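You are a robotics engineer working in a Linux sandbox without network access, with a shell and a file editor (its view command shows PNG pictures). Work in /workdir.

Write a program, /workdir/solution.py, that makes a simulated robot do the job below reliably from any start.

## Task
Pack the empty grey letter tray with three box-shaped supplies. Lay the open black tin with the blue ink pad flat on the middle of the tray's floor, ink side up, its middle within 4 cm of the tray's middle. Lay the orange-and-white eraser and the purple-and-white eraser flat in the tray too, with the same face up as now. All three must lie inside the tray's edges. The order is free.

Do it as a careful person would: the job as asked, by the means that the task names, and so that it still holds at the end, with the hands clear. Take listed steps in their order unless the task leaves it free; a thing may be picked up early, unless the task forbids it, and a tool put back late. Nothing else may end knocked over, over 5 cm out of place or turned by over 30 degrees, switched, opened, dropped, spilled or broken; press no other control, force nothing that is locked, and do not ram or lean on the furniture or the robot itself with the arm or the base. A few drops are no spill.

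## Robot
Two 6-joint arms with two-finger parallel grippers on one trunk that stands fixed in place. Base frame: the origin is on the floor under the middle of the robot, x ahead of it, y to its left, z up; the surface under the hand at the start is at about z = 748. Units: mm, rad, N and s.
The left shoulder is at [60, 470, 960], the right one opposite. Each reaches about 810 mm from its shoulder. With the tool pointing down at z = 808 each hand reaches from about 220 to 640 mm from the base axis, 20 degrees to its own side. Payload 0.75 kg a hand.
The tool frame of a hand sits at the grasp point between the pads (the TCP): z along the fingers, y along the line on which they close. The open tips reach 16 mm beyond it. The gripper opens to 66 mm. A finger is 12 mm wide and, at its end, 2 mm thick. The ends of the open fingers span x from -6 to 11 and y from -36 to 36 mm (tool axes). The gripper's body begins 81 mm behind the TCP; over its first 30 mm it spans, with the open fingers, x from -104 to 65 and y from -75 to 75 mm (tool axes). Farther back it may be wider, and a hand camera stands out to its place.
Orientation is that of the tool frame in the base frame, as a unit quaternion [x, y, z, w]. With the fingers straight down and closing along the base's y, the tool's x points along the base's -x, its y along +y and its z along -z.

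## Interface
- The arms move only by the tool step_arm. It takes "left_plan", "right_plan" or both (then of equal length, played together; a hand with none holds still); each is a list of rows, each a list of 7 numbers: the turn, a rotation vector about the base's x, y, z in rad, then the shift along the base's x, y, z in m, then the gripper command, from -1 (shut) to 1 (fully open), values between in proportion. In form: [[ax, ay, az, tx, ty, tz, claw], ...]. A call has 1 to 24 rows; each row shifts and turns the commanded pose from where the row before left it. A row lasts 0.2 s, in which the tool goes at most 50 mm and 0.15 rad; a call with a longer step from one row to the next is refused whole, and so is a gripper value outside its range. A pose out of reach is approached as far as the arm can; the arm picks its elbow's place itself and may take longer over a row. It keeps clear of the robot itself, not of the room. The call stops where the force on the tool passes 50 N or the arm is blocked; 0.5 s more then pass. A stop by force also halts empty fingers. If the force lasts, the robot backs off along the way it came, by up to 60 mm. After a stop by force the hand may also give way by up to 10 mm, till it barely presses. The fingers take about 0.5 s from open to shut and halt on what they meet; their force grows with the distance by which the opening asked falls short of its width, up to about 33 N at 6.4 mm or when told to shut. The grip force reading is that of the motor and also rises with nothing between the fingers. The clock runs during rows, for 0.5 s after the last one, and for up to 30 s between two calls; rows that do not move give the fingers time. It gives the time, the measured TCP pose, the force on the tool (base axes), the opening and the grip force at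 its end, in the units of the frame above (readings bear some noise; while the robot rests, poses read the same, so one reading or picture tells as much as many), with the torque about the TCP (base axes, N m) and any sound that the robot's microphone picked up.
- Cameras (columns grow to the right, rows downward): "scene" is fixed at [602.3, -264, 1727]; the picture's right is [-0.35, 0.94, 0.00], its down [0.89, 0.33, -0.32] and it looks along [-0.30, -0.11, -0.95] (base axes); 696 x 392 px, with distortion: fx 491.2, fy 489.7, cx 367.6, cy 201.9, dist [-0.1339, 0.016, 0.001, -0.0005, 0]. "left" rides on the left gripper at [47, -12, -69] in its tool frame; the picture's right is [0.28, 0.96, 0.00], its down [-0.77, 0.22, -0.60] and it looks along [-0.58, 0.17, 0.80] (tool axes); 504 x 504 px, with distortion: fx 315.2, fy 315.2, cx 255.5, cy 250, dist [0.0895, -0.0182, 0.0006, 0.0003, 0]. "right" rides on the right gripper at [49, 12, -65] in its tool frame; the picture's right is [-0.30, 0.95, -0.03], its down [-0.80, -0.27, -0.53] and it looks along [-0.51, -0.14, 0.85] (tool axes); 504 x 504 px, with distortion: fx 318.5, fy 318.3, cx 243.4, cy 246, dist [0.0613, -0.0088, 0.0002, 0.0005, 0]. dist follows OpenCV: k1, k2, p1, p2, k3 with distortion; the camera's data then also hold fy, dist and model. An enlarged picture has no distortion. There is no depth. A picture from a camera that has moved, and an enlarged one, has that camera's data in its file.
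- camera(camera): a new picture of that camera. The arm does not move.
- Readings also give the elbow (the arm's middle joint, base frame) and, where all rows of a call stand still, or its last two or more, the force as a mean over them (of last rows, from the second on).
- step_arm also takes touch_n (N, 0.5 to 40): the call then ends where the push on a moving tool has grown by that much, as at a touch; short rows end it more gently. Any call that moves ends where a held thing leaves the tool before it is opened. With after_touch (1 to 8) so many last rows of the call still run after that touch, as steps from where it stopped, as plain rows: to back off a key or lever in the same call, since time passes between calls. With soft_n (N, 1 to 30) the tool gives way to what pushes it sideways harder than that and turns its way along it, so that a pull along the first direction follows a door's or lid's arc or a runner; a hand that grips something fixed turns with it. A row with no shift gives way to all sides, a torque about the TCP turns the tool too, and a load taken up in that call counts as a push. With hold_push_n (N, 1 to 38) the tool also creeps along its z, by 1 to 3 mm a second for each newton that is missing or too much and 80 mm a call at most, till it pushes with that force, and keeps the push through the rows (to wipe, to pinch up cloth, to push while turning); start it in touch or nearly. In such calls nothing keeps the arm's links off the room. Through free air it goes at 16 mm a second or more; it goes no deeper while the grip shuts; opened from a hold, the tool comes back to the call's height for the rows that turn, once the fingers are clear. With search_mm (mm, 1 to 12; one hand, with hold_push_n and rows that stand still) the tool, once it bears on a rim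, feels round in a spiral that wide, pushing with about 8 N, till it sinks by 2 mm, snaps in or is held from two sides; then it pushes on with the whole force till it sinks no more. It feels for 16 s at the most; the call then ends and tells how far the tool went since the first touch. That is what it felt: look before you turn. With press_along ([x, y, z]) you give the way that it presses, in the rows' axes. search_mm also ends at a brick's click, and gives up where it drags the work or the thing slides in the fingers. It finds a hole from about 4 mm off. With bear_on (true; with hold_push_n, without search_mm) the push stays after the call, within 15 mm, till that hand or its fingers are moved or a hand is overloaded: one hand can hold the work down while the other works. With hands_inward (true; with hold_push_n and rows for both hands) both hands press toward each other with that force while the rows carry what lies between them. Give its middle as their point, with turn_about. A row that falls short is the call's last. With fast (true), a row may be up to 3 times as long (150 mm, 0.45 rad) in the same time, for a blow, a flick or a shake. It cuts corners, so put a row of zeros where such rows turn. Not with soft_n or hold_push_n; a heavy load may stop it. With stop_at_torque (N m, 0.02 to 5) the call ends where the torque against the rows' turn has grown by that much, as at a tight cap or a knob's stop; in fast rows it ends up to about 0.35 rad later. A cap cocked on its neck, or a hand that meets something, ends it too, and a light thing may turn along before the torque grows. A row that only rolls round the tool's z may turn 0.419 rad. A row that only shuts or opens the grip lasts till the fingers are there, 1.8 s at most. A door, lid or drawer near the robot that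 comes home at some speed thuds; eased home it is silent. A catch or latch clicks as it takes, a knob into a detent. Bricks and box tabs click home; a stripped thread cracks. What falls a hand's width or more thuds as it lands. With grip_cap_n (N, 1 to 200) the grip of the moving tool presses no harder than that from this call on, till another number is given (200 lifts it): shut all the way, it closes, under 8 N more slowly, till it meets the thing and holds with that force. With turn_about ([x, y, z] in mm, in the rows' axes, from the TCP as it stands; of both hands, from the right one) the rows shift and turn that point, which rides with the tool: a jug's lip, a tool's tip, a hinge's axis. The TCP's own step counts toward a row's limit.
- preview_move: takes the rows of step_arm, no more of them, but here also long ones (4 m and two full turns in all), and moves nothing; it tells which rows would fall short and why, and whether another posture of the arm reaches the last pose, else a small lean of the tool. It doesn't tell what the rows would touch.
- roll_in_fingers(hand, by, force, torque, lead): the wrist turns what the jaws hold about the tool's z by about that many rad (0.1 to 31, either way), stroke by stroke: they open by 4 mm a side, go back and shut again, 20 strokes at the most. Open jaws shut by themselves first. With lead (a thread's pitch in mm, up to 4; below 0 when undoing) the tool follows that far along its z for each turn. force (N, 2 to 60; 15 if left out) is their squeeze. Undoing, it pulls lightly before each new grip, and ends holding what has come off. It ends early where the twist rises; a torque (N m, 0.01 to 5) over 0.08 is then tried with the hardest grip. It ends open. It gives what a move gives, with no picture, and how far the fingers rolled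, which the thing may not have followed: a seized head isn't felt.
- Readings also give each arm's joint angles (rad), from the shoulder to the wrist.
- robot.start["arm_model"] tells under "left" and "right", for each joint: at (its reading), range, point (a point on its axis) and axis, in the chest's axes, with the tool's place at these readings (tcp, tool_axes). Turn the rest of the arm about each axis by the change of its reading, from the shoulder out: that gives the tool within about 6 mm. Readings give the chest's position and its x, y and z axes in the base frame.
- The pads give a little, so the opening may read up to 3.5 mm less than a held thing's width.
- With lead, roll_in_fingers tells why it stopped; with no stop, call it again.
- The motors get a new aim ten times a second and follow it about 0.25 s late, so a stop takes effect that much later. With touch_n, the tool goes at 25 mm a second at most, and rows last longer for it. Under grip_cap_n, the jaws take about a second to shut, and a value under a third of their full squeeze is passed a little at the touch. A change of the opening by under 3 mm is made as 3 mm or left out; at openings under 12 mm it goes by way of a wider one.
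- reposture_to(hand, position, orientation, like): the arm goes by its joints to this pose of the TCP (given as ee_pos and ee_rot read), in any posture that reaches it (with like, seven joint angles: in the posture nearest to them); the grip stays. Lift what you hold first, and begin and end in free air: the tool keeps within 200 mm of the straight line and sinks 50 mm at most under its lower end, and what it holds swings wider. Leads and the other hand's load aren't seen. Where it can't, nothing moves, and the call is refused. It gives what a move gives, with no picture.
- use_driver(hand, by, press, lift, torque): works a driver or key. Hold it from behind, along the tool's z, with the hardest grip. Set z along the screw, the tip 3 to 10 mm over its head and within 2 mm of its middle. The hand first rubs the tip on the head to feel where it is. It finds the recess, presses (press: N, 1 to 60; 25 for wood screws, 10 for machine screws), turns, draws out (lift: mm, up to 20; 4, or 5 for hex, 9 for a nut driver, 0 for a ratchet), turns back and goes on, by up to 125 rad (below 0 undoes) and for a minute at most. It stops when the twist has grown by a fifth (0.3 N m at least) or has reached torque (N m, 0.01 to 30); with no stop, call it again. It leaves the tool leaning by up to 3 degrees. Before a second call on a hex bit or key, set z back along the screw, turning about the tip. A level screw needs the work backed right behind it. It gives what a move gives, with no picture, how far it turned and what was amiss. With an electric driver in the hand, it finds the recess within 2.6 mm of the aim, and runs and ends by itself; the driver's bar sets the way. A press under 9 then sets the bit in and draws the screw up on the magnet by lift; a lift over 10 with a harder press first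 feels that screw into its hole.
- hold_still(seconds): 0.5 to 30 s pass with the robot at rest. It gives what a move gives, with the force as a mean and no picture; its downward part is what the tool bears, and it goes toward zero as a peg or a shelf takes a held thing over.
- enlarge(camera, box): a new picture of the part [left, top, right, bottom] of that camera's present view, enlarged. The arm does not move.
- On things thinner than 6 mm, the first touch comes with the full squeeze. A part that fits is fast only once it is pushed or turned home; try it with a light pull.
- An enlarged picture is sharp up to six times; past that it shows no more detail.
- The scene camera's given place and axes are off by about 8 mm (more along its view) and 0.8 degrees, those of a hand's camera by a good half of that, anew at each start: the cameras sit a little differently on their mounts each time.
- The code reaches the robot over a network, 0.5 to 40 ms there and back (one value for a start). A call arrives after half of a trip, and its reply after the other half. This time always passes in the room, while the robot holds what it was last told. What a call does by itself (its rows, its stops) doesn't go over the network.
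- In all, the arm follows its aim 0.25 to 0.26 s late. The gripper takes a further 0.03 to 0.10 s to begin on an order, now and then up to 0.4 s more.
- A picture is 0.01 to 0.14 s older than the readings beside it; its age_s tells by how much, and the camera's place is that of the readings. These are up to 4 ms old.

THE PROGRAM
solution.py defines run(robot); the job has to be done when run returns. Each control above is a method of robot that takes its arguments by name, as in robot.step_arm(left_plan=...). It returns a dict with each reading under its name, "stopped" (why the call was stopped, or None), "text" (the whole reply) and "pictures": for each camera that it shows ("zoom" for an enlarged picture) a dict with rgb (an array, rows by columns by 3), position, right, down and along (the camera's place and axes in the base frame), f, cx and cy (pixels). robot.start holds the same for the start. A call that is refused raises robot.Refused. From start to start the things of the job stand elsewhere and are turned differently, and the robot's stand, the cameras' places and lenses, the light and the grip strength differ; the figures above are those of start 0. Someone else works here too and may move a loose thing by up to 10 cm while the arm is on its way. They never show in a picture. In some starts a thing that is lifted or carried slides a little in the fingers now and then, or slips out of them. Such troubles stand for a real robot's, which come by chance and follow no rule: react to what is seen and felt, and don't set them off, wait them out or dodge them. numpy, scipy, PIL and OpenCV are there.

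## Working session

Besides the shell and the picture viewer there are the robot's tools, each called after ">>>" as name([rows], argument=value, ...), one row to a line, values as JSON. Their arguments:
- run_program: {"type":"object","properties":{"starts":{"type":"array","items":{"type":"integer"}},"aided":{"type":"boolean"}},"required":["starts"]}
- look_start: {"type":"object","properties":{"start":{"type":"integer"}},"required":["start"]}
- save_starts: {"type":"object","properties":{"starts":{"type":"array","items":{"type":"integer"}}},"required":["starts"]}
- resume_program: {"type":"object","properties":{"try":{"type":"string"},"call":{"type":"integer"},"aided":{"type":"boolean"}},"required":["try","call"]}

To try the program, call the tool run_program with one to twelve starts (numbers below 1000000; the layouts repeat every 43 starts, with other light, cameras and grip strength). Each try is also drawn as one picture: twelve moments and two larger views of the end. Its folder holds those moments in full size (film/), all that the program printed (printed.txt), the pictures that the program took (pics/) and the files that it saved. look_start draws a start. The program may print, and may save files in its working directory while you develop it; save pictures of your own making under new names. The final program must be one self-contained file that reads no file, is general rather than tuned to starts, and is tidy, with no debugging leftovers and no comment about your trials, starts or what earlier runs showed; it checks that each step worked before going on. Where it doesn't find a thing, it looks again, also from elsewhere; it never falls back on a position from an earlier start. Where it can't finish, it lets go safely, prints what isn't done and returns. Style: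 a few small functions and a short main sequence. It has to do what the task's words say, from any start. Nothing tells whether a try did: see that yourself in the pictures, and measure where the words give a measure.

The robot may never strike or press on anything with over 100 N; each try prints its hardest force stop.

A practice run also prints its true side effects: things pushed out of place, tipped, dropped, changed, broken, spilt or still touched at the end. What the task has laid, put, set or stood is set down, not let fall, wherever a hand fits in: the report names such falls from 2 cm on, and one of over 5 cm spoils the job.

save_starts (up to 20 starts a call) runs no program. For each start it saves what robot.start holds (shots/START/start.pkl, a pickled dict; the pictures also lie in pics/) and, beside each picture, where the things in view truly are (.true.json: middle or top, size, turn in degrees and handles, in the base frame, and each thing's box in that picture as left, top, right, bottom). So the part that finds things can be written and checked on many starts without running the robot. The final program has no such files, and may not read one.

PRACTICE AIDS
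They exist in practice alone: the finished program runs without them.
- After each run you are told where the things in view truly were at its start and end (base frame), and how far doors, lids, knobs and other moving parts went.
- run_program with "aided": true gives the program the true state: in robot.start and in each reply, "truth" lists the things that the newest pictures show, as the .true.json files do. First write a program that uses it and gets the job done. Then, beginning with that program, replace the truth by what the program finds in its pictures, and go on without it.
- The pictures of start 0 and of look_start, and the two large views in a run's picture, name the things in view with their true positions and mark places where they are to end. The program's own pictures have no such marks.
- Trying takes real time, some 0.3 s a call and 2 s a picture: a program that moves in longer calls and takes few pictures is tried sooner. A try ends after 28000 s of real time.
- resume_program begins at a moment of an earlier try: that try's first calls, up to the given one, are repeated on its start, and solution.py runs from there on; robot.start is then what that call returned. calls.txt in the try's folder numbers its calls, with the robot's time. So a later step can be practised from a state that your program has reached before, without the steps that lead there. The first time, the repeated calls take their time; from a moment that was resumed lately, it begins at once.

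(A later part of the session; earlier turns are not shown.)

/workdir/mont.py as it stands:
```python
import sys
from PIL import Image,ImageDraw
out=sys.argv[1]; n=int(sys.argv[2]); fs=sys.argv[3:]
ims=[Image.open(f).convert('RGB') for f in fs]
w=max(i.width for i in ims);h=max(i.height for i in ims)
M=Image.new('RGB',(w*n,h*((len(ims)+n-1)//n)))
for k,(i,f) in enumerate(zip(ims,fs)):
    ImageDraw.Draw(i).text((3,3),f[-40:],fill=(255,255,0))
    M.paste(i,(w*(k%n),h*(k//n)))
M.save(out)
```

View /tmp/a.png

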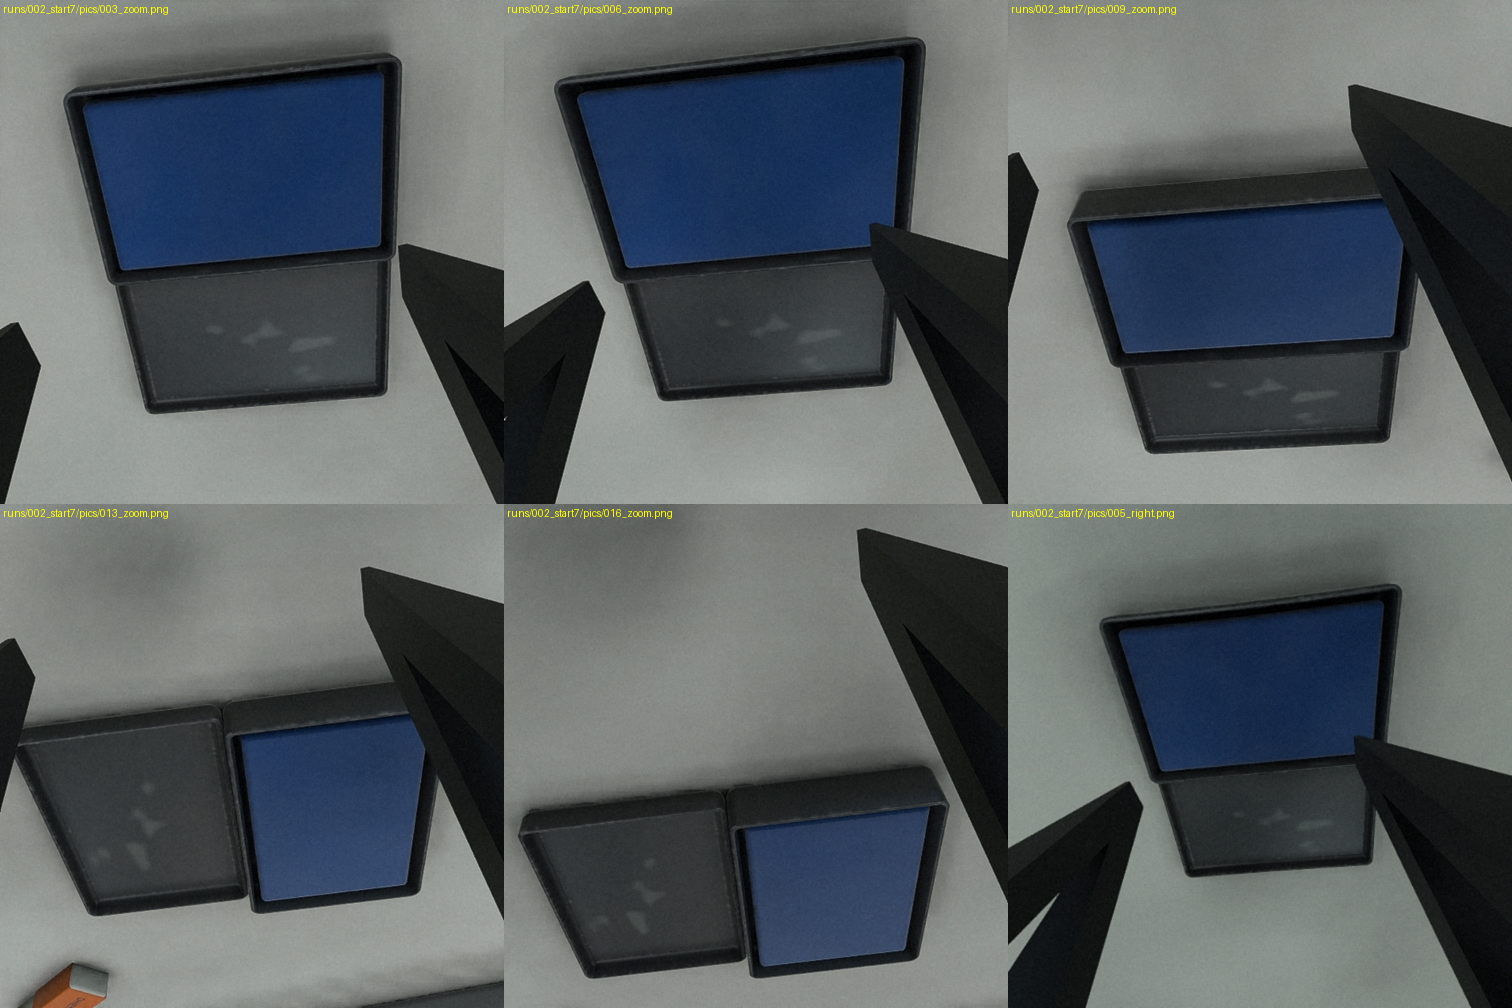

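```bash
cd /workdir; cat > solution.py <<'E'
import numpy as np
from scipy.spatial.transform import Rotation as Rot
DOWN=np.diag([-1.,1,-1])
def run(robot):
    st=robot.start
    T={t['name']:t for t in st['truth'] if 'centre' in t}
    cur={'p':np.array(st['right_ee_pos']),'R':Rot.from_quat(st['right_ee_rot']).as_matrix()}
    def show(tag,r): print(tag,r['clock'],r['right_ee_pos'],r['right_ee_rot'],r['right_ft_force'],r['right_gripper_width'],r['right_grip_force'],r['stopped'])
    def go(p,R,g=1,step=40,**k):
        d=np.array(p)-cur['p']; w=Rot.from_matrix(R@cur['R'].T).as_rotvec()
        n=int(max(np.linalg.norm(d)/step,np.linalg.norm(w)/.14))+1
        r=robot.step_arm(right_plan=[[*(w/n),*(d/n/1000),g]]*n,**k)
        cur['p']=np.array(p,float);cur['R']=R
        show(np.round(p,1),r)
        return r
    c=np.array(T['ink pad']['centre'])
    r=go(c+[0,-150,60],DOWN)
    for g in (1,0.3,-0.4,-1):
        go(cur['p'],DOWN,g); robot.camera(camera='right'); robot.enlarge(camera='right',box=[100,130,400,430])
    for name,o in (('table',[0,-100]),('pad',[-36,0]),('lid',[38,0]),('table',[0,100])):
        print(name)
        go(c+[*o,50],DOWN,-1)
        robot.camera(camera='right')
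        for z in range(34,-6,-3):
            r=go(c+[*o,z],DOWN,-1)
            if r['right_ft_force'][2]>25: break
        print(robot.camera(camera='right')['truth'])
        go(c+[*o,50],DOWN,-1)
    r=go(c+[*o,-10],DOWN,-1,step=5,touch_n=6); print(r['text'])
    r=robot.step_arm(right_plan=[[0,0,0,0,0,0,-1]]*3); show('still',r)
    r=robot.step_arm(right_plan=[[0,0,0,0,0,0.02,-1]]); show('up20',r)
E
```

```text
(no output)
```

>>> run_program(starts=[7], aided=true)

```text
start 7: the program ran to its end; ended at 56 s after 85 calls; force stops 0; side effects: none; picture: runs/003_start7/film.png
truly, at the start (base frame, mm): ink pad middle [476.0, -407.0, 767.0], turned -94.0 degrees; out tray top [468.0, -74.0, 763.0], turned -85.0 degrees; eraser middle [595.0, -276.0, 765.0], turned 40.0 degrees; eraser middle [342.0, 116.0, 765.0], turned 157.0 degrees; out tray middle [468.0, -74.0, 791.0], turned -85.0 degrees
truly, at the end (base frame, mm): ink pad middle [525.0, -458.0, 767.0], turned -94.0 degrees; out tray top [468.0, -74.0, 763.0], turned -85.0 degrees; eraser middle [595.0, -276.0, 765.0], turned 40.0 degrees; eraser middle [342.0, 116.0, 765.0], turned 157.0 degrees; out tray middle [468.0, -74.0, 791.0], turned -85.0 degrees
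[0.0, 1.0, 0.004, 0.001] [-0.8, -0.9, 6.0] 0.0 21.4 None
[ 476. -307.  768.] 49.6 [474.1, -308.2, 774.5] [0.0, 1.0, 0.004, 0.002] [-1.8, -1.6, 10.5] 0.0 21.2 None
[ 476. -307.  765.] 50.3 [474.2, -308.2, 774.4] [0.0, 1.0, 0.004, 0.002] [-4.3, -2.5, 17.0] 0.0 22.4 None
[ 476. -307.  762.] 51.0 [474.3, -308.3, 774.3] [0.0, 1.0, 0.004, 0.002] [-5.2, -2.8, 21.1] 0.0 21.0 None
[{'name': 'ink pad', 'centre': [525.0, -458.0, 767.0], 'size': [110.0, 144.0, 16.0], 'yaw': -94.0, 'tilt': 0, 'foot_top_z': [759.0, 775.0]}, {'name': 'out tray', 'top': [468.0, -74.0, 763.0], 'size': [240.0, 330.0], 'yaw': -85.0}, {'name': 'eraser', 'centre': [595.0, -276.0, 765.0], 'size': [62.0, 22.0, 12.0], 'yaw': 40.0, 'tilt': 0, 'foot_top_z': [759.0, 770.0]}, {'name': 'eraser', 'centre': [342.0, 116.0, 765.0], 'size': [62.0, 22.0, 12.0], 'yaw': 157.0, 'tilt': 0, 'foot_top_z': [759.0, 770.0]}, {'name': 'out tray', 'centre': [468.0, -74.0, 791.0], 'size': [255.0, 345.0, 65.0], 'yaw': -85.0, 'tilt': 0, 'foot_top_z': [759.0, 824.0]}]
[ 476. -307.  817.] 51.9 [466.4, -310.9, 798.7] [0.0, 1.0, -0.004, -0.019] [-3.0, -1.7, -9.0] 0.0 21.3 None
[ 476. -307.  757.] 53.7 [472.5, -308.7, 798.4] [0.0, 1.0, 0.003, -0.004] [-4.6, -2.1, -0.7] 0.0 21.8 stopped in row 6 (right hand): the force on the tool changed by as much as was asked; the commanded pose now lies on the row's line, as far along as the tool got
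clock: 53.7
left_ee_pos: [290.1, 12.1, 1033.9]
left_ee_rot: [0.001, 1.0, 0.009, -0.004]
left_ft_force: [3.7, -7.6, 3.2]
left_ft_torque: [0.03, 0.13, -0.02]
left_gripper_width: 65.9
left_grip_force: 0.1
left_joint angles: [1.105, 0.623, 0.0, 0.73, 0.0, 1.808, 1.103]
left_elbow: [160.1, 269.9, 1169.2]
right_ee_pos: [472.5, -308.7, 798.4]
right_ee_rot: [0.0, 1.0, 0.003, -0.004]
right_ft_force: [-4.6, -2.1, -0.7]
right_ft_torque: [0.16, -0.36, 0.0]
right_gripper_width: 0.0
right_grip_force: 21.8
right_joint angles: [0.37, 0.553, 0.0, 1.684, 0.009, 0.909, 0.363]
right_elbow: [254.1, -395.0, 1184.0]
right joints allow a turn about the tool's z of: [2.618, -3.316]
chest position: [0.0, 0.1, 960.1]
chest axes: [[1.0, 0.0, 0.0], [0.0, 1.0, 0.0], [0.0, 0.0, 1.0]]
stopped in row 6 (right hand): the force on the tool changed by as much as was asked; the commanded pose now lies on the row's line, as far along as the tool got
still 54.8 [472.5, -308.7, 798.4] [0.0, 1.0, 0.003, -0.004] [2.0, 0.5, -0.3] 0.0 21.5 None
up20 55.5 [465.8, -311.3, 803.1] [0.0, 1.0, -0.004, -0.02] [-2.9, -1.9, -10.3] 0.0 22.4 None
```

```bash
cd /workdir; d=$(ls -d runs/* | tail -1); cat $d/printed.txt; ls $d/pics/*.png;  python3 mont.py /tmp/a.png 4 $d/pics/*zoom*.png $(ls $d/pics/*right*.png | tail -8)
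```

```text
[ 476. -557.  827.] 2.7 [469.6, -553.2, 827.1] [-0.001, 1.0, 0.005, -0.007] [-14.7, 3.5, 3.6] 65.9 0.1 None
[ 476. -557.  827.] 3.5 [470.7, -554.6, 826.6] [-0.001, 1.0, 0.004, -0.005] [-13.4, 3.8, 4.1] 65.9 0.1 None
[ 476. -557.  827.] 4.4 [470.7, -554.6, 826.2] [-0.001, 1.0, 0.004, -0.006] [-14.3, 3.0, 3.8] 43.0 0.0 None
[ 476. -557.  827.] 5.3 [472.9, -554.5, 826.3] [-0.001, 1.0, 0.004, 0.0] [-5.8, 2.5, 3.5] 19.9 0.0 None
[ 476. -557.  827.] 6.3 [472.5, -554.4, 826.3] [-0.001, 1.0, 0.006, -0.001] [-14.3, 3.4, 1.4] 0.0 22.0 None
table
[ 476. -507.  817.] 7.2 [476.0, -509.1, 820.3] [-0.002, 1.0, 0.005, 0.003] [3.9, -0.9, 6.9] 0.0 21.9 None
[ 476. -507.  801.] 7.9 [476.6, -506.9, 804.8] [-0.003, 1.0, 0.005, 0.003] [4.6, -1.3, 6.3] 0.0 22.0 None
[ 476. -507.  798.] 8.7 [475.9, -507.1, 802.0] [-0.002, 1.0, 0.005, 0.002] [3.9, -0.5, 5.6] 0.0 21.5 None
[ 476. -507.  795.] 9.4 [476.1, -507.0, 799.2] [-0.002, 1.0, 0.005, 0.003] [5.1, 0.4, 6.6] 0.0 21.8 None
[ 476. -507.  792.] 10.1 [476.1, -507.0, 795.9] [-0.002, 1.0, 0.005, 0.003] [6.1, 0.2, 6.3] 0.0 21.7 None
[ 476. -507.  789.] 10.8 [476.0, -506.8, 793.7] [-0.002, 1.0, 0.005, 0.003] [4.3, 0.1, 6.6] 0.0 22.0 None
[ 476. -507.  786.] 11.5 [476.4, -507.0, 790.9] [-0.002, 1.0, 0.005, 0.003] [3.8, 0.0, 6.3] 0.0 22.0 None
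[ 476. -507.  783.] 12.2 [477.4, -506.9, 790.8] [-0.002, 1.0, 0.004, 0.005] [6.6, -1.9, 12.2] 0.0 21.5 None
[ 476. -507.  780.] 12.9 [477.8, -507.2, 790.5] [-0.002, 1.0, 0.004, 0.008] [6.8, -0.3, 15.6] 0.0 22.3 None
[ 476. -507.  777.] 13.6 [479.4, -507.2, 790.7] [-0.002, 1.0, 0.004, 0.01] [1.0, 0.5, 19.1] 0.0 21.7 None
[ 476. -507.  774.] 14.4 [480.2, -507.2, 790.4] [-0.002, 1.0, 0.004, 0.013] [0.3, 0.4, 21.7] 0.0 21.7 None
[ 476. -507.  771.] 15.1 [481.5, -507.7, 790.2] [-0.002, 1.0, 0.004, 0.017] [0.4, -0.8, 24.3] 0.0 22.1 None
[ 476. -507.  768.] 15.8 [482.9, -507.8, 790.5] [-0.002, 1.0, 0.004, 0.02] [-1.4, -0.9, 28.4] 0.0 21.5 None
[{'name': 'ink pad', 'centre': [539.0, -457.0, 768.0], 'size': [110.0, 144.0, 16.0], 'yaw': -94.0, 'tilt': 2, 'foot_top_z': [759.0, 778.0]}, {'name': 'out tray', 'top': [468.0, -74.0, 763.0], 'size': [240.0, 330.0], 'yaw': -85.0}, {'name': 'eraser', 'centre': [595.0, -276.0, 765.0], 'size': [62.0, 22.0, 12.0], 'yaw': 40.0, 'tilt': 0, 'foot_top_z': [759.0, 770.0]}, {'name': 'eraser', 'centre': [342.0, 116.0, 765.0], 'size': [62.0, 22.0, 12.0], 'yaw': 157.0, 'tilt': 0, 'foot_top_z': [759.0, 770.0]}, {'name': 'out tray', 'centre': [468.0, -74.0, 791.0], 'size': [255.0, 345.0, 65.0], 'yaw': -85.0, 'tilt': 0, 'foot_top_z': [759.0, 824.0]}, {'name': 'keyboard', 'centre': [760.0, -777.0, 772.0], 'size': [440.0, 135.0, 26.0], 'yaw': -122.0, 'tilt': 0, 'foot_top_z': [759.0, 785.0]}]
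[ 476. -507.  817.] 16.7 [466.1, -505.9, 800.6] [-0.002, 1.0, 0.008, -0.02] [-1.5, -0.1, -9.9] 0.0 21.9 None
pad
[ 440. -407.  817.] 17.8 [436.3, -410.8, 807.5] [-0.002, 1.0, 0.003, -0.016] [15.6, 2.0, -6.0] 0.0 21.8 None
[ 440. -407.  801.] 18.6 [439.8, -409.0, 804.9] [-0.002, 1.0, 0.004, 0.001] [5.2, 0.8, 5.7] 0.0 21.9 None
[ 440. -407.  798.] 19.3 [439.8, -408.1, 803.6] [-0.003, 1.0, 0.004, 0.002] [3.4, 0.4, 5.9] 0.0 21.8 None
[ 440. -407.  795.] 20.0 [439.8, -408.1, 800.0] [-0.003, 1.0, 0.004, 0.002] [0.8, -0.8, 6.0] 0.0 21.9 None
[ 440. -407.  792.] 20.7 [439.9, -408.2, 797.2] [-0.002, 1.0, 0.004, 0.002] [3.7, 0.1, 6.4] 0.0 22.0 None
[ 440. -407.  789.] 21.4 [439.8, -408.1, 795.0] [-0.002, 1.0, 0.004, 0.002] [5.4, 0.2, 7.1] 0.0 22.1 None
[ 440. -407.  786.] 22.1 [440.0, -408.3, 791.3] [-0.002, 1.0, 0.004, 0.002] [4.8, 0.7, 5.7] 0.0 21.7 None
[ 440. -407.  783.] 22.8 [439.1, -408.3, 788.4] [-0.002, 1.0, 0.004, 0.002] [3.7, -0.4, 6.3] 0.0 21.7 None
[ 440. -407.  780.] 23.6 [439.1, -408.2, 785.4] [-0.002, 1.0, 0.004, 0.002] [4.3, 0.6, 5.9] 0.0 21.4 None
[ 440. -407.  777.] 24.3 [438.7, -408.2, 782.3] [-0.002, 1.0, 0.004, 0.001] [0.0, -1.3, 6.7] 0.0 21.9 None
[ 440. -407.  774.] 25.0 [439.4, -408.1, 778.9] [-0.002, 1.0, 0.004, 0.002] [2.3, -0.3, 6.5] 0.0 21.9 None
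[ 440. -407.  771.] 25.7 [438.9, -408.1, 776.2] [-0.002, 1.0, 0.004, 0.002] [1.2, -0.1, 5.9] 0.0 21.5 None
[ 440. -407.  768.] 26.4 [439.5, -408.2, 774.7] [-0.002, 1.0, 0.004, 0.002] [0.7, -2.2, 10.0] 0.0 22.0 None
[ 440. -407.  765.] 27.1 [439.6, -408.3, 774.5] [-0.002, 1.0, 0.004, 0.003] [1.0, -0.7, 17.5] 0.0 21.9 None
[ 440. -407.  762.] 27.8 [439.7, -408.3, 774.4] [-0.001, 1.0, 0.004, 0.004] [-1.0, -1.7, 25.4] 0.0 21.9 None
[{'name': 'ink pad', 'centre': [527.0, -457.0, 767.0], 'size': [110.0, 144.0, 16.0], 'yaw': -94.0, 'tilt': 0, 'foot_top_z': [759.0, 775.0]}, {'name': 'out tray', 'top': [468.0, -74.0, 763.0], 'size': [240.0, 330.0], 'yaw': -85.0}, {'name': 'eraser', 'centre': [595.0, -276.0, 765.0], 'size': [62.0, 22.0, 12.0], 'yaw': 40.0, 'tilt': 0, 'foot_top_z': [759.0, 770.0]}, {'name': 'eraser', 'centre': [342.0, 116.0, 765.0], 'size': [62.0, 22.0, 12.0], 'yaw': 157.0, 'tilt': 0, 'foot_top_z': [759.0, 770.0]}, {'name': 'out tray', 'centre': [468.0, -74.0, 791.0], 'size': [255.0, 345.0, 65.0], 'yaw': -85.0, 'tilt': 0, 'foot_top_z': [759.0, 824.0]}]
[ 440. -407.  817.] 28.8 [429.0, -409.5, 803.7] [-0.002, 1.0, 0.002, -0.019] [-3.6, -0.7, -9.3] 0.0 21.9 None
lid
[ 514. -407.  817.] 29.7 [507.1, -405.9, 817.4] [0.0, 1.0, 0.005, -0.003] [-16.8, -1.0, 2.2] 0.0 22.2 None
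[ 514. -407.  801.] 30.4 [510.3, -405.7, 804.0] [0.0, 1.0, 0.005, -0.002] [-3.0, 0.8, 5.1] 0.0 22.3 None
[ 514. -407.  798.] 31.1 [511.1, -406.0, 800.8] [0.0, 1.0, 0.005, -0.001] [-1.4, 0.6, 5.6] 0.0 21.5 None
[ 514. -407.  795.] 31.8 [511.4, -405.9, 798.3] [0.0, 1.0, 0.005, 0.0] [-0.9, 0.1, 5.3] 0.0 21.9 None
[ 514. -407.  792.] 32.5 [511.9, -405.8, 795.5] [0.0, 1.0, 0.005, 0.0] [0.4, 0.2, 5.9] 0.0 21.9 None
[ 514. -407.  789.] 33.2 [511.7, -406.0, 793.3] [0.0, 1.0, 0.005, -0.001] [-1.5, 0.2, 6.2] 0.0 21.8 None
[ 514. -407.  786.] 34.0 [512.2, -405.9, 790.5] [0.0, 1.0, 0.005, 0.0] [-0.5, 0.3, 6.3] 0.0 21.4 None
[ 514. -407.  783.] 34.7 [512.9, -405.9, 788.7] [0.0, 1.0, 0.005, 0.002] [0.5, -0.7, 7.4] 0.0 22.1 None
[ 514. -407.  780.] 35.4 [514.4, -405.8, 788.8] [0.0, 1.0, 0.006, 0.005] [-0.6, 1.0, 12.0] 0.0 22.5 None
[ 514. -407.  777.] 36.1 [515.1, -405.6, 788.5] [0.0, 1.0, 0.006, 0.007] [-1.0, 0.3, 14.9] 0.0 21.9 None
[ 514. -407.  774.] 36.8 [516.8, -405.5, 788.5] [0.0, 1.0, 0.007, 0.01] [-1.4, 0.2, 18.0] 0.0 21.8 None
[ 514. -407.  771.] 37.5 [518.2, -405.2, 788.5] [0.0, 1.0, 0.007, 0.015] [1.0, 0.7, 21.1] 0.0 21.9 None
[ 514. -407.  768.] 38.2 [519.5, -405.3, 788.7] [0.0, 1.0, 0.008, 0.017] [-0.9, 1.1, 24.1] 0.0 22.2 None
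[ 514. -407.  765.] 39.0 [520.3, -405.2, 788.4] [0.0, 1.0, 0.008, 0.021] [-3.2, 0.4, 26.9] 0.0 21.7 None
[{'name': 'ink pad', 'centre': [536.0, -456.0, 767.0], 'size': [110.0, 144.0, 16.0], 'yaw': -94.0, 'tilt': 0, 'foot_top_z': [759.0, 775.0]}, {'name': 'out tray', 'top': [468.0, -74.0, 763.0], 'size': [240.0, 330.0], 'yaw': -85.0}, {'name': 'eraser', 'centre': [595.0, -276.0, 765.0], 'size': [62.0, 22.0, 12.0], 'yaw': 40.0, 'tilt': 0, 'foot_top_z': [759.0, 770.0]}, {'name': 'eraser', 'centre': [342.0, 116.0, 765.0], 'size': [62.0, 22.0, 12.0], 'yaw': 157.0, 'tilt': 0, 'foot_top_z': [759.0, 770.0]}, {'name': 'out tray', 'centre': [468.0, -74.0, 791.0], 'size': [255.0, 345.0, 65.0], 'yaw': -85.0, 'tilt': 0, 'foot_top_z': [759.0, 824.0]}, {'name': 'keyboard', 'centre': [760.0, -777.0, 772.0], 'size': [440.0, 135.0, 26.0], 'yaw': -122.0, 'tilt': 0, 'foot_top_z': [759.0, 785.0]}]
[ 514. -407.  817.] 39.9 [504.2, -407.8, 799.0] [0.001, 1.0, 0.003, -0.019] [2.6, 1.0, -9.1] 0.0 21.9 None
table
[ 476. -307.  817.] 41.0 [469.9, -312.8, 802.2] [0.0, 1.0, -0.002, -0.017] [17.4, 6.0, -6.2] 0.0 21.7 None
[ 476. -307.  801.] 41.7 [473.2, -309.7, 800.1] [0.0, 1.0, 0.002, -0.003] [7.4, 3.0, 2.3] 0.0 21.6 None
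[ 476. -307.  798.] 42.4 [474.0, -309.4, 799.2] [0.0, 1.0, 0.004, 0.001] [6.2, 2.4, 3.8] 0.0 22.3 None
[ 476. -307.  795.] 43.1 [474.8, -309.1, 799.1] [0.0, 1.0, 0.005, 0.002] [4.2, 1.7, 5.4] 0.0 22.0 None
[ 476. -307.  792.] 43.9 [474.6, -308.9, 796.1] [0.0, 1.0, 0.005, 0.003] [5.0, 0.7, 6.3] 0.0 22.5 None
[ 476. -307.  789.] 44.6 [474.6, -308.8, 793.6] [0.0, 1.0, 0.005, 0.003] [6.3, 0.8, 5.7] 0.0 21.6 None
[ 476. -307.  786.] 45.3 [474.4, -308.8, 790.0] [0.0, 1.0, 0.004, 0.002] [-0.1, -1.3, 5.8] 0.0 21.9 None
[ 476. -307.  783.] 46.0 [474.8, -308.6, 788.5] [0.0, 1.0, 0.005, 0.003] [3.6, 0.4, 5.5] 0.0 22.3 None
[ 476. -307.  780.] 46.7 [474.9, -308.5, 785.7] [0.0, 1.0, 0.005, 0.003] [4.6, 0.4, 5.2] 0.0 21.7 None
[ 476. -307.  777.] 47.4 [474.7, -308.7, 782.0] [0.0, 1.0, 0.005, 0.003] [4.2, 1.4, 6.3] 0.0 21.7 None
[ 476. -307.  774.] 48.1 [474.3, -308.8, 778.3] [0.0, 1.0, 0.004, 0.002] [0.4, -0.2, 5.8] 0.0 21.7 None
[ 476. -307.  771.] 48.9 [474.0, -308.2, 774.6] [0.0, 1.0, 0.004, 0.001] [-0.8, -0.9, 6.0] 0.0 21.4 None
[ 476. -307.  768.] 49.6 [474.1, -308.2, 774.5] [0.0, 1.0, 0.004, 0.002] [-1.8, -1.6, 10.5] 0.0 21.2 None
[ 476. -307.  765.] 50.3 [474.2, -308.2, 774.4] [0.0, 1.0, 0.004, 0.002] [-4.3, -2.5, 17.0] 0.0 22.4 None
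[ 476. -307.  762.] 51.0 [474.3, -308.3, 774.3] [0.0, 1.0, 0.004, 0.002] [-5.2, -2.8, 21.1] 0.0 21.0 None
[{'name': 'ink pad', 'centre': [525.0, -458.0, 767.0], 'size': [110.0, 144.0, 16.0], 'yaw': -94.0, 'tilt': 0, 'foot_top_z': [759.0, 775.0]}, {'name': 'out tray', 'top': [468.0, -74.0, 763.0], 'size': [240.0, 330.0], 'yaw': -85.0}, {'name': 'eraser', 'centre': [595.0, -276.0, 765.0], 'size': [62.0, 22.0, 12.0], 'yaw': 40.0, 'tilt': 0, 'foot_top_z': [759.0, 770.0]}, {'name': 'eraser', 'centre': [342.0, 116.0, 765.0], 'size': [62.0, 22.0, 12.0], 'yaw': 157.0, 'tilt': 0, 'foot_top_z': [759.0, 770.0]}, {'name': 'out tray', 'centre': [468.0, -74.0, 791.0], 'size': [255.0, 345.0, 65.0], 'yaw': -85.0, 'tilt': 0, 'foot_top_z': [759.0, 824.0]}]
[ 476. -307.  817.] 51.9 [466.4, -310.9, 798.7] [0.0, 1.0, -0.004, -0.019] [-3.0, -1.7, -9.0] 0.0 21.3 None
[ 476. -307.  757.] 53.7 [472.5, -308.7, 798.4] [0.0, 1.0, 0.003, -0.004] [-4.6, -2.1, -0.7] 0.0 21.8 stopped in row 6 (right hand): the force on the tool changed by as much as was asked; the commanded pose now lies on the row's line, as far along as the tool got
clock: 53.7
left_ee_pos: [290.1, 12.1, 1033.9]
left_ee_rot: [0.001, 1.0, 0.009, -0.004]
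left_ft_force: [3.7, -7.6, 3.2]
left_ft_torque: [0.03, 0.13, -0.02]
left_gripper_width: 65.9
left_grip_force: 0.1
left_joint angles: [1.105, 0.623, 0.0, 0.73, 0.0, 1.808, 1.103]
left_elbow: [160.1, 269.9, 1169.2]
right_ee_pos: [472.5, -308.7, 798.4]
right_ee_rot: [0.0, 1.0, 0.003, -0.004]
right_ft_force: [-4.6, -2.1, -0.7]
right_ft_torque: [0.16, -0.36, 0.0]
right_gripper_width: 0.0
right_grip_force: 21.8
right_joint angles: [0.37, 0.553, 0.0, 1.684, 0.009, 0.909, 0.363]
right_elbow: [254.1, -395.0, 1184.0]
right joints allow a turn about the tool's z of: [2.618, -3.316]
chest position: [0.0, 0.1, 960.1]
chest axes: [[1.0, 0.0, 0.0], [0.0, 1.0, 0.0], [0.0, 0.0, 1.0]]
stopped in row 6 (right hand): the force on the tool changed by as much as was asked; the commanded pose now lies on the row's line, as far along as the tool got
still 54.8 [472.5, -308.7, 798.4] [0.0, 1.0, 0.003, -0.004] [2.0, 0.5, -0.3] 0.0 21.5 None
up20 55.5 [465.8, -311.3, 803.1] [0.0, 1.0, -0.004, -0.02] [-2.9, -1.9, -10.3] 0.0 22.4 None
runs/003_start7/pics/000_left.png
runs/003_start7/pics/000_right.png
runs/003_start7/pics/000_scene.png
runs/003_start7/pics/003_right.png
runs/003_start7/pics/004_zoom.png
runs/003_start7/pics/006_right.png
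runs/003_start7/pics/007_zoom.png
runs/003_start7/pics/010_right.png
runs/003_start7/pics/011_zoom.png
runs/003_start7/pics/013_right.png
runs/003_start7/pics/014_zoom.png
runs/003_start7/pics/016_right.png
runs/003_start7/pics/030_right.png
runs/003_start7/pics/034_right.png
runs/003_start7/pics/051_right.png
runs/003_start7/pics/054_right.png
runs/003_start7/pics/070_right.png
runs/003_start7/pics/073_right.png
runs/003_start7/pics/090_right.png
```

View /tmp/a.png

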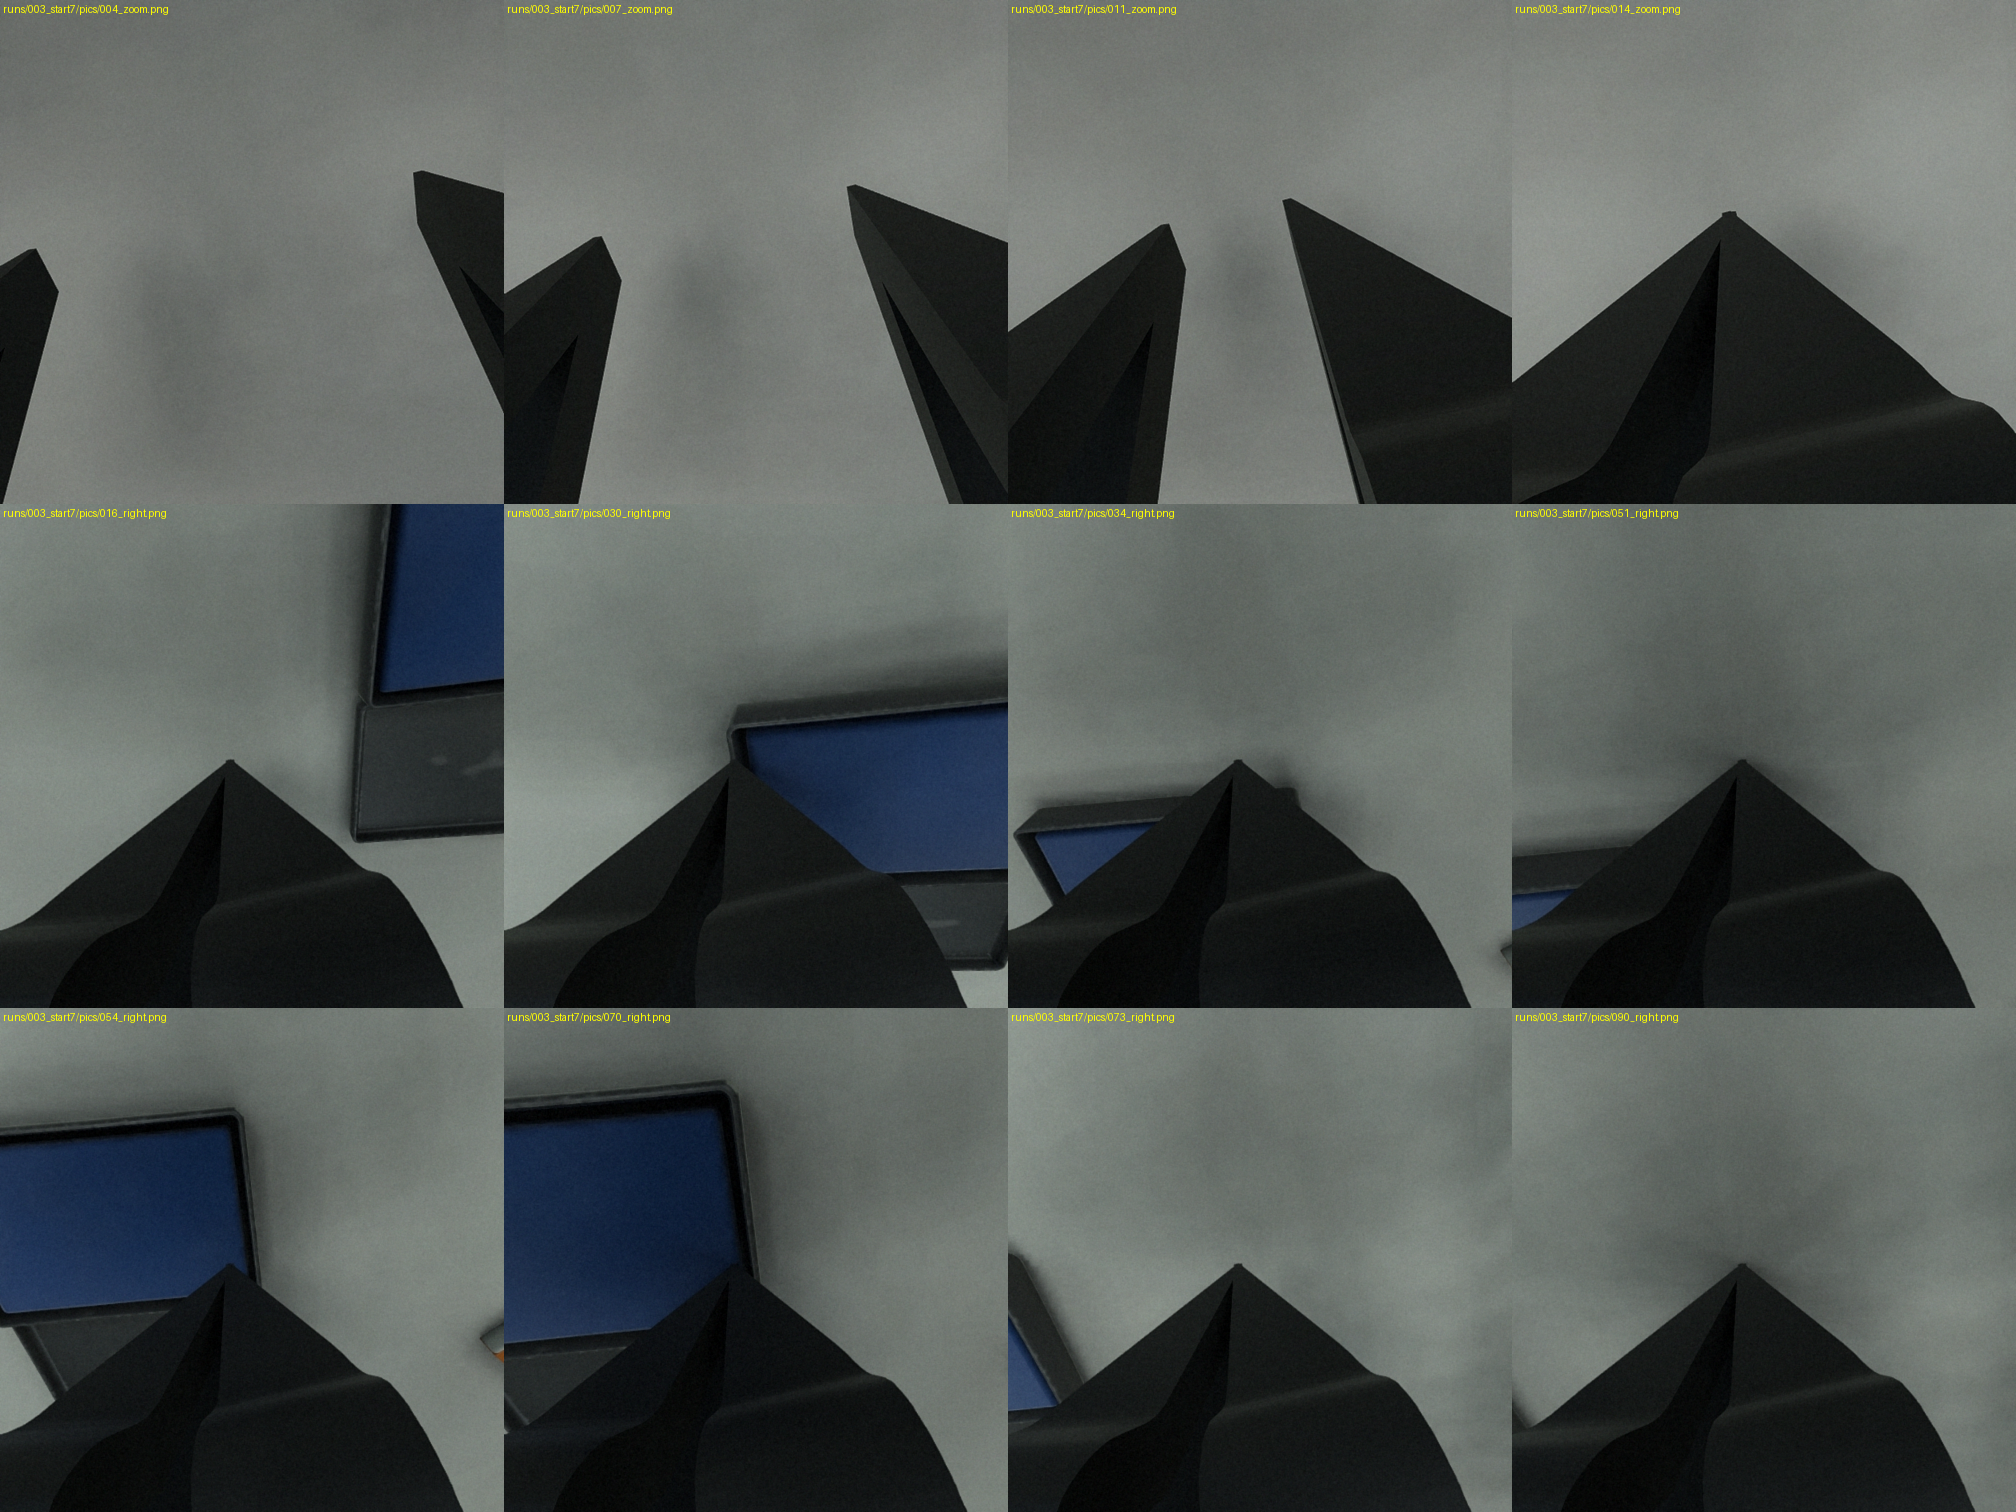

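```bash
cd /workdir; cat > solution.py <<'E'
import numpy as np
from scipy.spatial.transform import Rotation as Rot
DOWN=np.diag([-1.,1,-1])
def Rz(a): return Rot.from_euler('z',a).as_matrix()
def run(robot):
    st=robot.start
    cur={'p':np.array(st['right_ee_pos']),'R':Rot.from_quat(st['right_ee_rot']).as_matrix()}
    def show(tag,r): print(tag,r['clock'],r['right_ee_pos'],r['right_ft_force'],r['right_gripper_width'],r['right_grip_force'],r['stopped'])
    def go(p,R,w=66,step=40,quiet=False,**k):
        g=w/33-1
        d=np.array(p)-cur['p']; w=Rot.from_matrix(R@cur['R'].T).as_rotvec()
        n=int(max(np.linalg.norm(d)/step,np.linalg.norm(w)/.14))+1
        r=robot.step_arm(right_plan=[[*(w/n),*(d/n/1000),g]]*n,**k)
        cur['p']=np.array(p,float);cur['R']=R
        if not quiet: show(np.round(p,1),r)
        return r
    def tin(cam='right'):
        t=[t for t in robot.camera(camera=cam)['truth'] if t['name']=='ink pad'][0]
        print('   TIN',t['centre'],t['yaw'],t['tilt'],t['foot_top_z'])
        c=np.array(t['centre']);c[2]=t['foot_top_z'][0]+16
        return c,np.radians(t['yaw'])
    for name,o,turn,h in (('hinge',[0,0,0],0,14),('lidside',[54,14,0],np.pi/2,1),('baseside',[54,-20,0],np.pi/2,14)):
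        print(name)
        for z in (80,40,25):
            c,a=tin('scene' if z==80 else 'right')
            R=Rz((a+turn+np.pi/2)%np.pi-np.pi/2)@DOWN
            p=c+Rz(a)@o
            go(p+[0,0,z],R,26,quiet=True)
        go(p+[0,0,h+2],R,26)
        for z in range(h-2,-14,-2):
            r=go(p+[0,0,z],R,26)
            if r['right_ee_pos'][2]-cur['p'][2]>6.0: break
        tin()
        for w in (14,0): go(cur['p'],R,w)
        tin()
        q=cur['p'].copy()
        go(q+[0,0,40],R,0,step=8);tin()
        go(q+[0,0,2],R,0,step=8);
        go(cur['p'],R,26);
        go(q+[0,0,110],R,26);tin()
E
```

```text
(no output)
```

>>> run_program(starts=[9], aided=true)

```text
start 9: the program ran to its end; ended at 40 s after 54 calls; force stops 0; side effects: none; picture: runs/004_start9/film.png
truly, at the start (base frame, mm): ink pad middle [438.0, -248.0, 754.0], turned -54.0 degrees; out tray top [521.0, 50.0, 750.0], turned -102.0 degrees; eraser middle [389.0, 270.0, 752.0], turned 95.0 degrees; eraser middle [612.0, -151.0, 752.0], turned 66.0 degrees; out tray middle [521.0, 50.0, 779.0], turned -102.0 degrees
truly, at the end (base frame, mm): ink pad middle [433.0, -253.0, 755.0], turned -55.0 degrees; out tray top [521.0, 50.0, 750.0], turned -102.0 degrees; eraser middle [389.0, 270.0, 752.0], turned 95.0 degrees; eraser middle [612.0, -151.0, 752.0], turned 66.0 degrees; out tray middle [521.0, 50.0, 779.0], turned -102.0 degrees
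8. -248.  814.] 9.0 [427.9, -254.7, 798.9] [-1.6, 0.5, -10.0] 0.0 25.5 None
   TIN [438.0, -248.0, 754.0] -54.0 0 [746.0, 763.0]
[ 438. -248.  776.] 10.5 [436.7, -249.6, 782.6] [2.0, 0.9, 6.2] 0.0 25.8 None
[ 438. -248.  776.] 11.9 [436.7, -249.6, 782.6] [0.0, -0.2, -2.0] 25.9 0.0 None
[ 438. -248.  884.] 13.1 [432.3, -251.3, 869.2] [-0.4, -0.6, -9.4] 25.9 0.0 None
   TIN [438.0, -248.0, 754.0] -54.0 0 [746.0, 763.0]
lidside
   TIN [438.0, -248.0, 754.0] -54.0 0 [746.0, 763.0]
   TIN [438.0, -248.0, 754.0] -54.0 0 [746.0, 763.0]
   TIN [438.0, -248.0, 754.0] -54.0 0 [746.0, 763.0]
[ 481.1 -283.5  765. ] 18.6 [479.7, -284.2, 772.7] [3.1, 2.7, 5.5] 25.9 0.1 None
[ 481.1 -283.5  761. ] 19.3 [480.5, -284.1, 771.2] [0.3, -0.4, 11.9] 25.9 0.1 None
   TIN [439.0, -247.0, 755.0] -54.0 0 [747.0, 763.0]
[ 481.1 -283.5  761. ] 20.1 [480.6, -283.7, 771.2] [-1.2, 0.4, 11.7] 14.4 0.9 None
[ 481.1 -283.5  761. ] 21.1 [481.7, -284.0, 771.3] [3.8, 2.2, 12.2] 0.0 23.9 None
   TIN [441.0, -249.0, 754.0] -54.0 0 [746.0, 763.0]
[ 481.1 -283.5  801. ] 22.8 [471.1, -288.5, 785.9] [3.6, 0.9, -9.1] 0.0 23.9 None
   TIN [434.0, -253.0, 755.0] -55.0 0 [747.0, 763.0]
[ 481.1 -283.5  763. ] 24.4 [479.6, -284.7, 771.7] [1.8, 0.6, 13.5] 0.0 24.4 None
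[ 481.1 -283.5  763. ] 25.8 [479.5, -284.5, 771.8] [-4.3, -0.9, 1.5] 25.9 0.1 None
[ 481.1 -283.5  871. ] 26.9 [473.3, -287.0, 854.9] [-1.4, -0.7, -7.5] 25.9 0.1 None
   TIN [433.0, -253.0, 755.0] -55.0 0 [747.0, 763.0]
baseside
   TIN [433.0, -253.0, 755.0] -55.0 0 [747.0, 763.0]
   TIN [433.0, -253.0, 755.0] -55.0 0 [747.0, 763.0]
   TIN [433.0, -253.0, 755.0] -55.0 0 [747.0, 763.0]
[ 447.6 -308.7  779. ] 30.5 [446.1, -309.9, 786.2] [2.9, 1.0, 6.0] 25.9 0.1 None
[ 447.6 -308.7  775. ] 31.2 [445.8, -310.0, 781.3] [0.7, 0.2, 5.4] 25.9 0.0 None
   TIN [433.0, -253.0, 755.0] -55.0 0 [747.0, 763.0]
[ 447.6 -308.7  775. ] 32.2 [446.3, -309.8, 780.5] [-1.2, -0.7, 4.4] 14.1 0.1 None
[ 447.6 -308.7  775. ] 33.1 [445.4, -310.2, 780.4] [-5.8, -2.0, 4.6] 0.0 26.0 None
   TIN [433.0, -253.0, 755.0] -55.0 0 [747.0, 763.0]
[ 447.6 -308.7  815. ] 34.9 [436.8, -313.5, 802.0] [-0.4, -0.7, -10.3] 0.0 25.1 None
   TIN [433.0, -253.0, 755.0] -55.0 0 [747.0, 763.0]
[ 447.6 -308.7  777. ] 36.5 [446.9, -309.6, 785.2] [3.8, 1.1, 5.9] 0.0 25.5 None
[ 447.6 -308.7  777. ] 38.3 [446.7, -308.9, 785.1] [-5.0, -1.5, -0.1] 25.9 0.0 None
[ 447.6 -308.7  885. ] 39.5 [439.5, -312.2, 872.0] [0.0, 0.1, -9.9] 25.9 0.1 None
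   TIN [433.0, -253.0, 755.0] -55.0 0 [747.0, 763.0]
```

```bash
cd /workdir; d=$(ls -d runs/* | tail -1); head -22 $d/printed.txt;  python3 mont.py /tmp/a.png 3 $(ls $d/pics/*right*.png | sed -n '4,6p;10,12p;16,18p')
```

```text
hinge
   TIN [438.0, -248.0, 754.0] -54.0 0 [746.0, 763.0]
   TIN [438.0, -248.0, 754.0] -54.0 0 [746.0, 763.0]
   TIN [438.0, -248.0, 754.0] -54.0 0 [746.0, 763.0]
[ 438. -248.  778.] 4.5 [435.6, -249.2, 785.9] [2.2, 1.6, 5.8] 25.9 0.2 None
[ 438. -248.  774.] 5.2 [435.6, -249.6, 781.1] [-0.1, -0.1, 6.5] 25.9 0.1 None
   TIN [438.0, -248.0, 754.0] -54.0 0 [746.0, 763.0]
[ 438. -248.  774.] 6.2 [435.4, -250.1, 779.1] [0.7, 0.1, 5.0] 14.1 0.1 None
[ 438. -248.  774.] 7.2 [435.4, -250.1, 779.1] [-1.6, 0.4, 3.5] 0.0 25.7 None
   TIN [438.0, -248.0, 754.0] -54.0 0 [746.0, 763.0]
[ 438. -248.  814.] 9.0 [427.9, -254.7, 798.9] [-1.6, 0.5, -10.0] 0.0 25.5 None
   TIN [438.0, -248.0, 754.0] -54.0 0 [746.0, 763.0]
[ 438. -248.  776.] 10.5 [436.7, -249.6, 782.6] [2.0, 0.9, 6.2] 0.0 25.8 None
[ 438. -248.  776.] 11.9 [436.7, -249.6, 782.6] [0.0, -0.2, -2.0] 25.9 0.0 None
[ 438. -248.  884.] 13.1 [432.3, -251.3, 869.2] [-0.4, -0.6, -9.4] 25.9 0.0 None
   TIN [438.0, -248.0, 754.0] -54.0 0 [746.0, 763.0]
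lidside
   TIN [438.0, -248.0, 754.0] -54.0 0 [746.0, 763.0]
   TIN [438.0, -248.0, 754.0] -54.0 0 [746.0, 763.0]
   TIN [438.0, -248.0, 754.0] -54.0 0 [746.0, 763.0]
[ 481.1 -283.5  765. ] 18.6 [479.7, -284.2, 772.7] [3.1, 2.7, 5.5] 25.9 0.1 None
[ 481.1 -283.5  761. ] 19.3 [480.5, -284.1, 771.2] [0.3, -0.4, 11.9] 25.9 0.1 None
```

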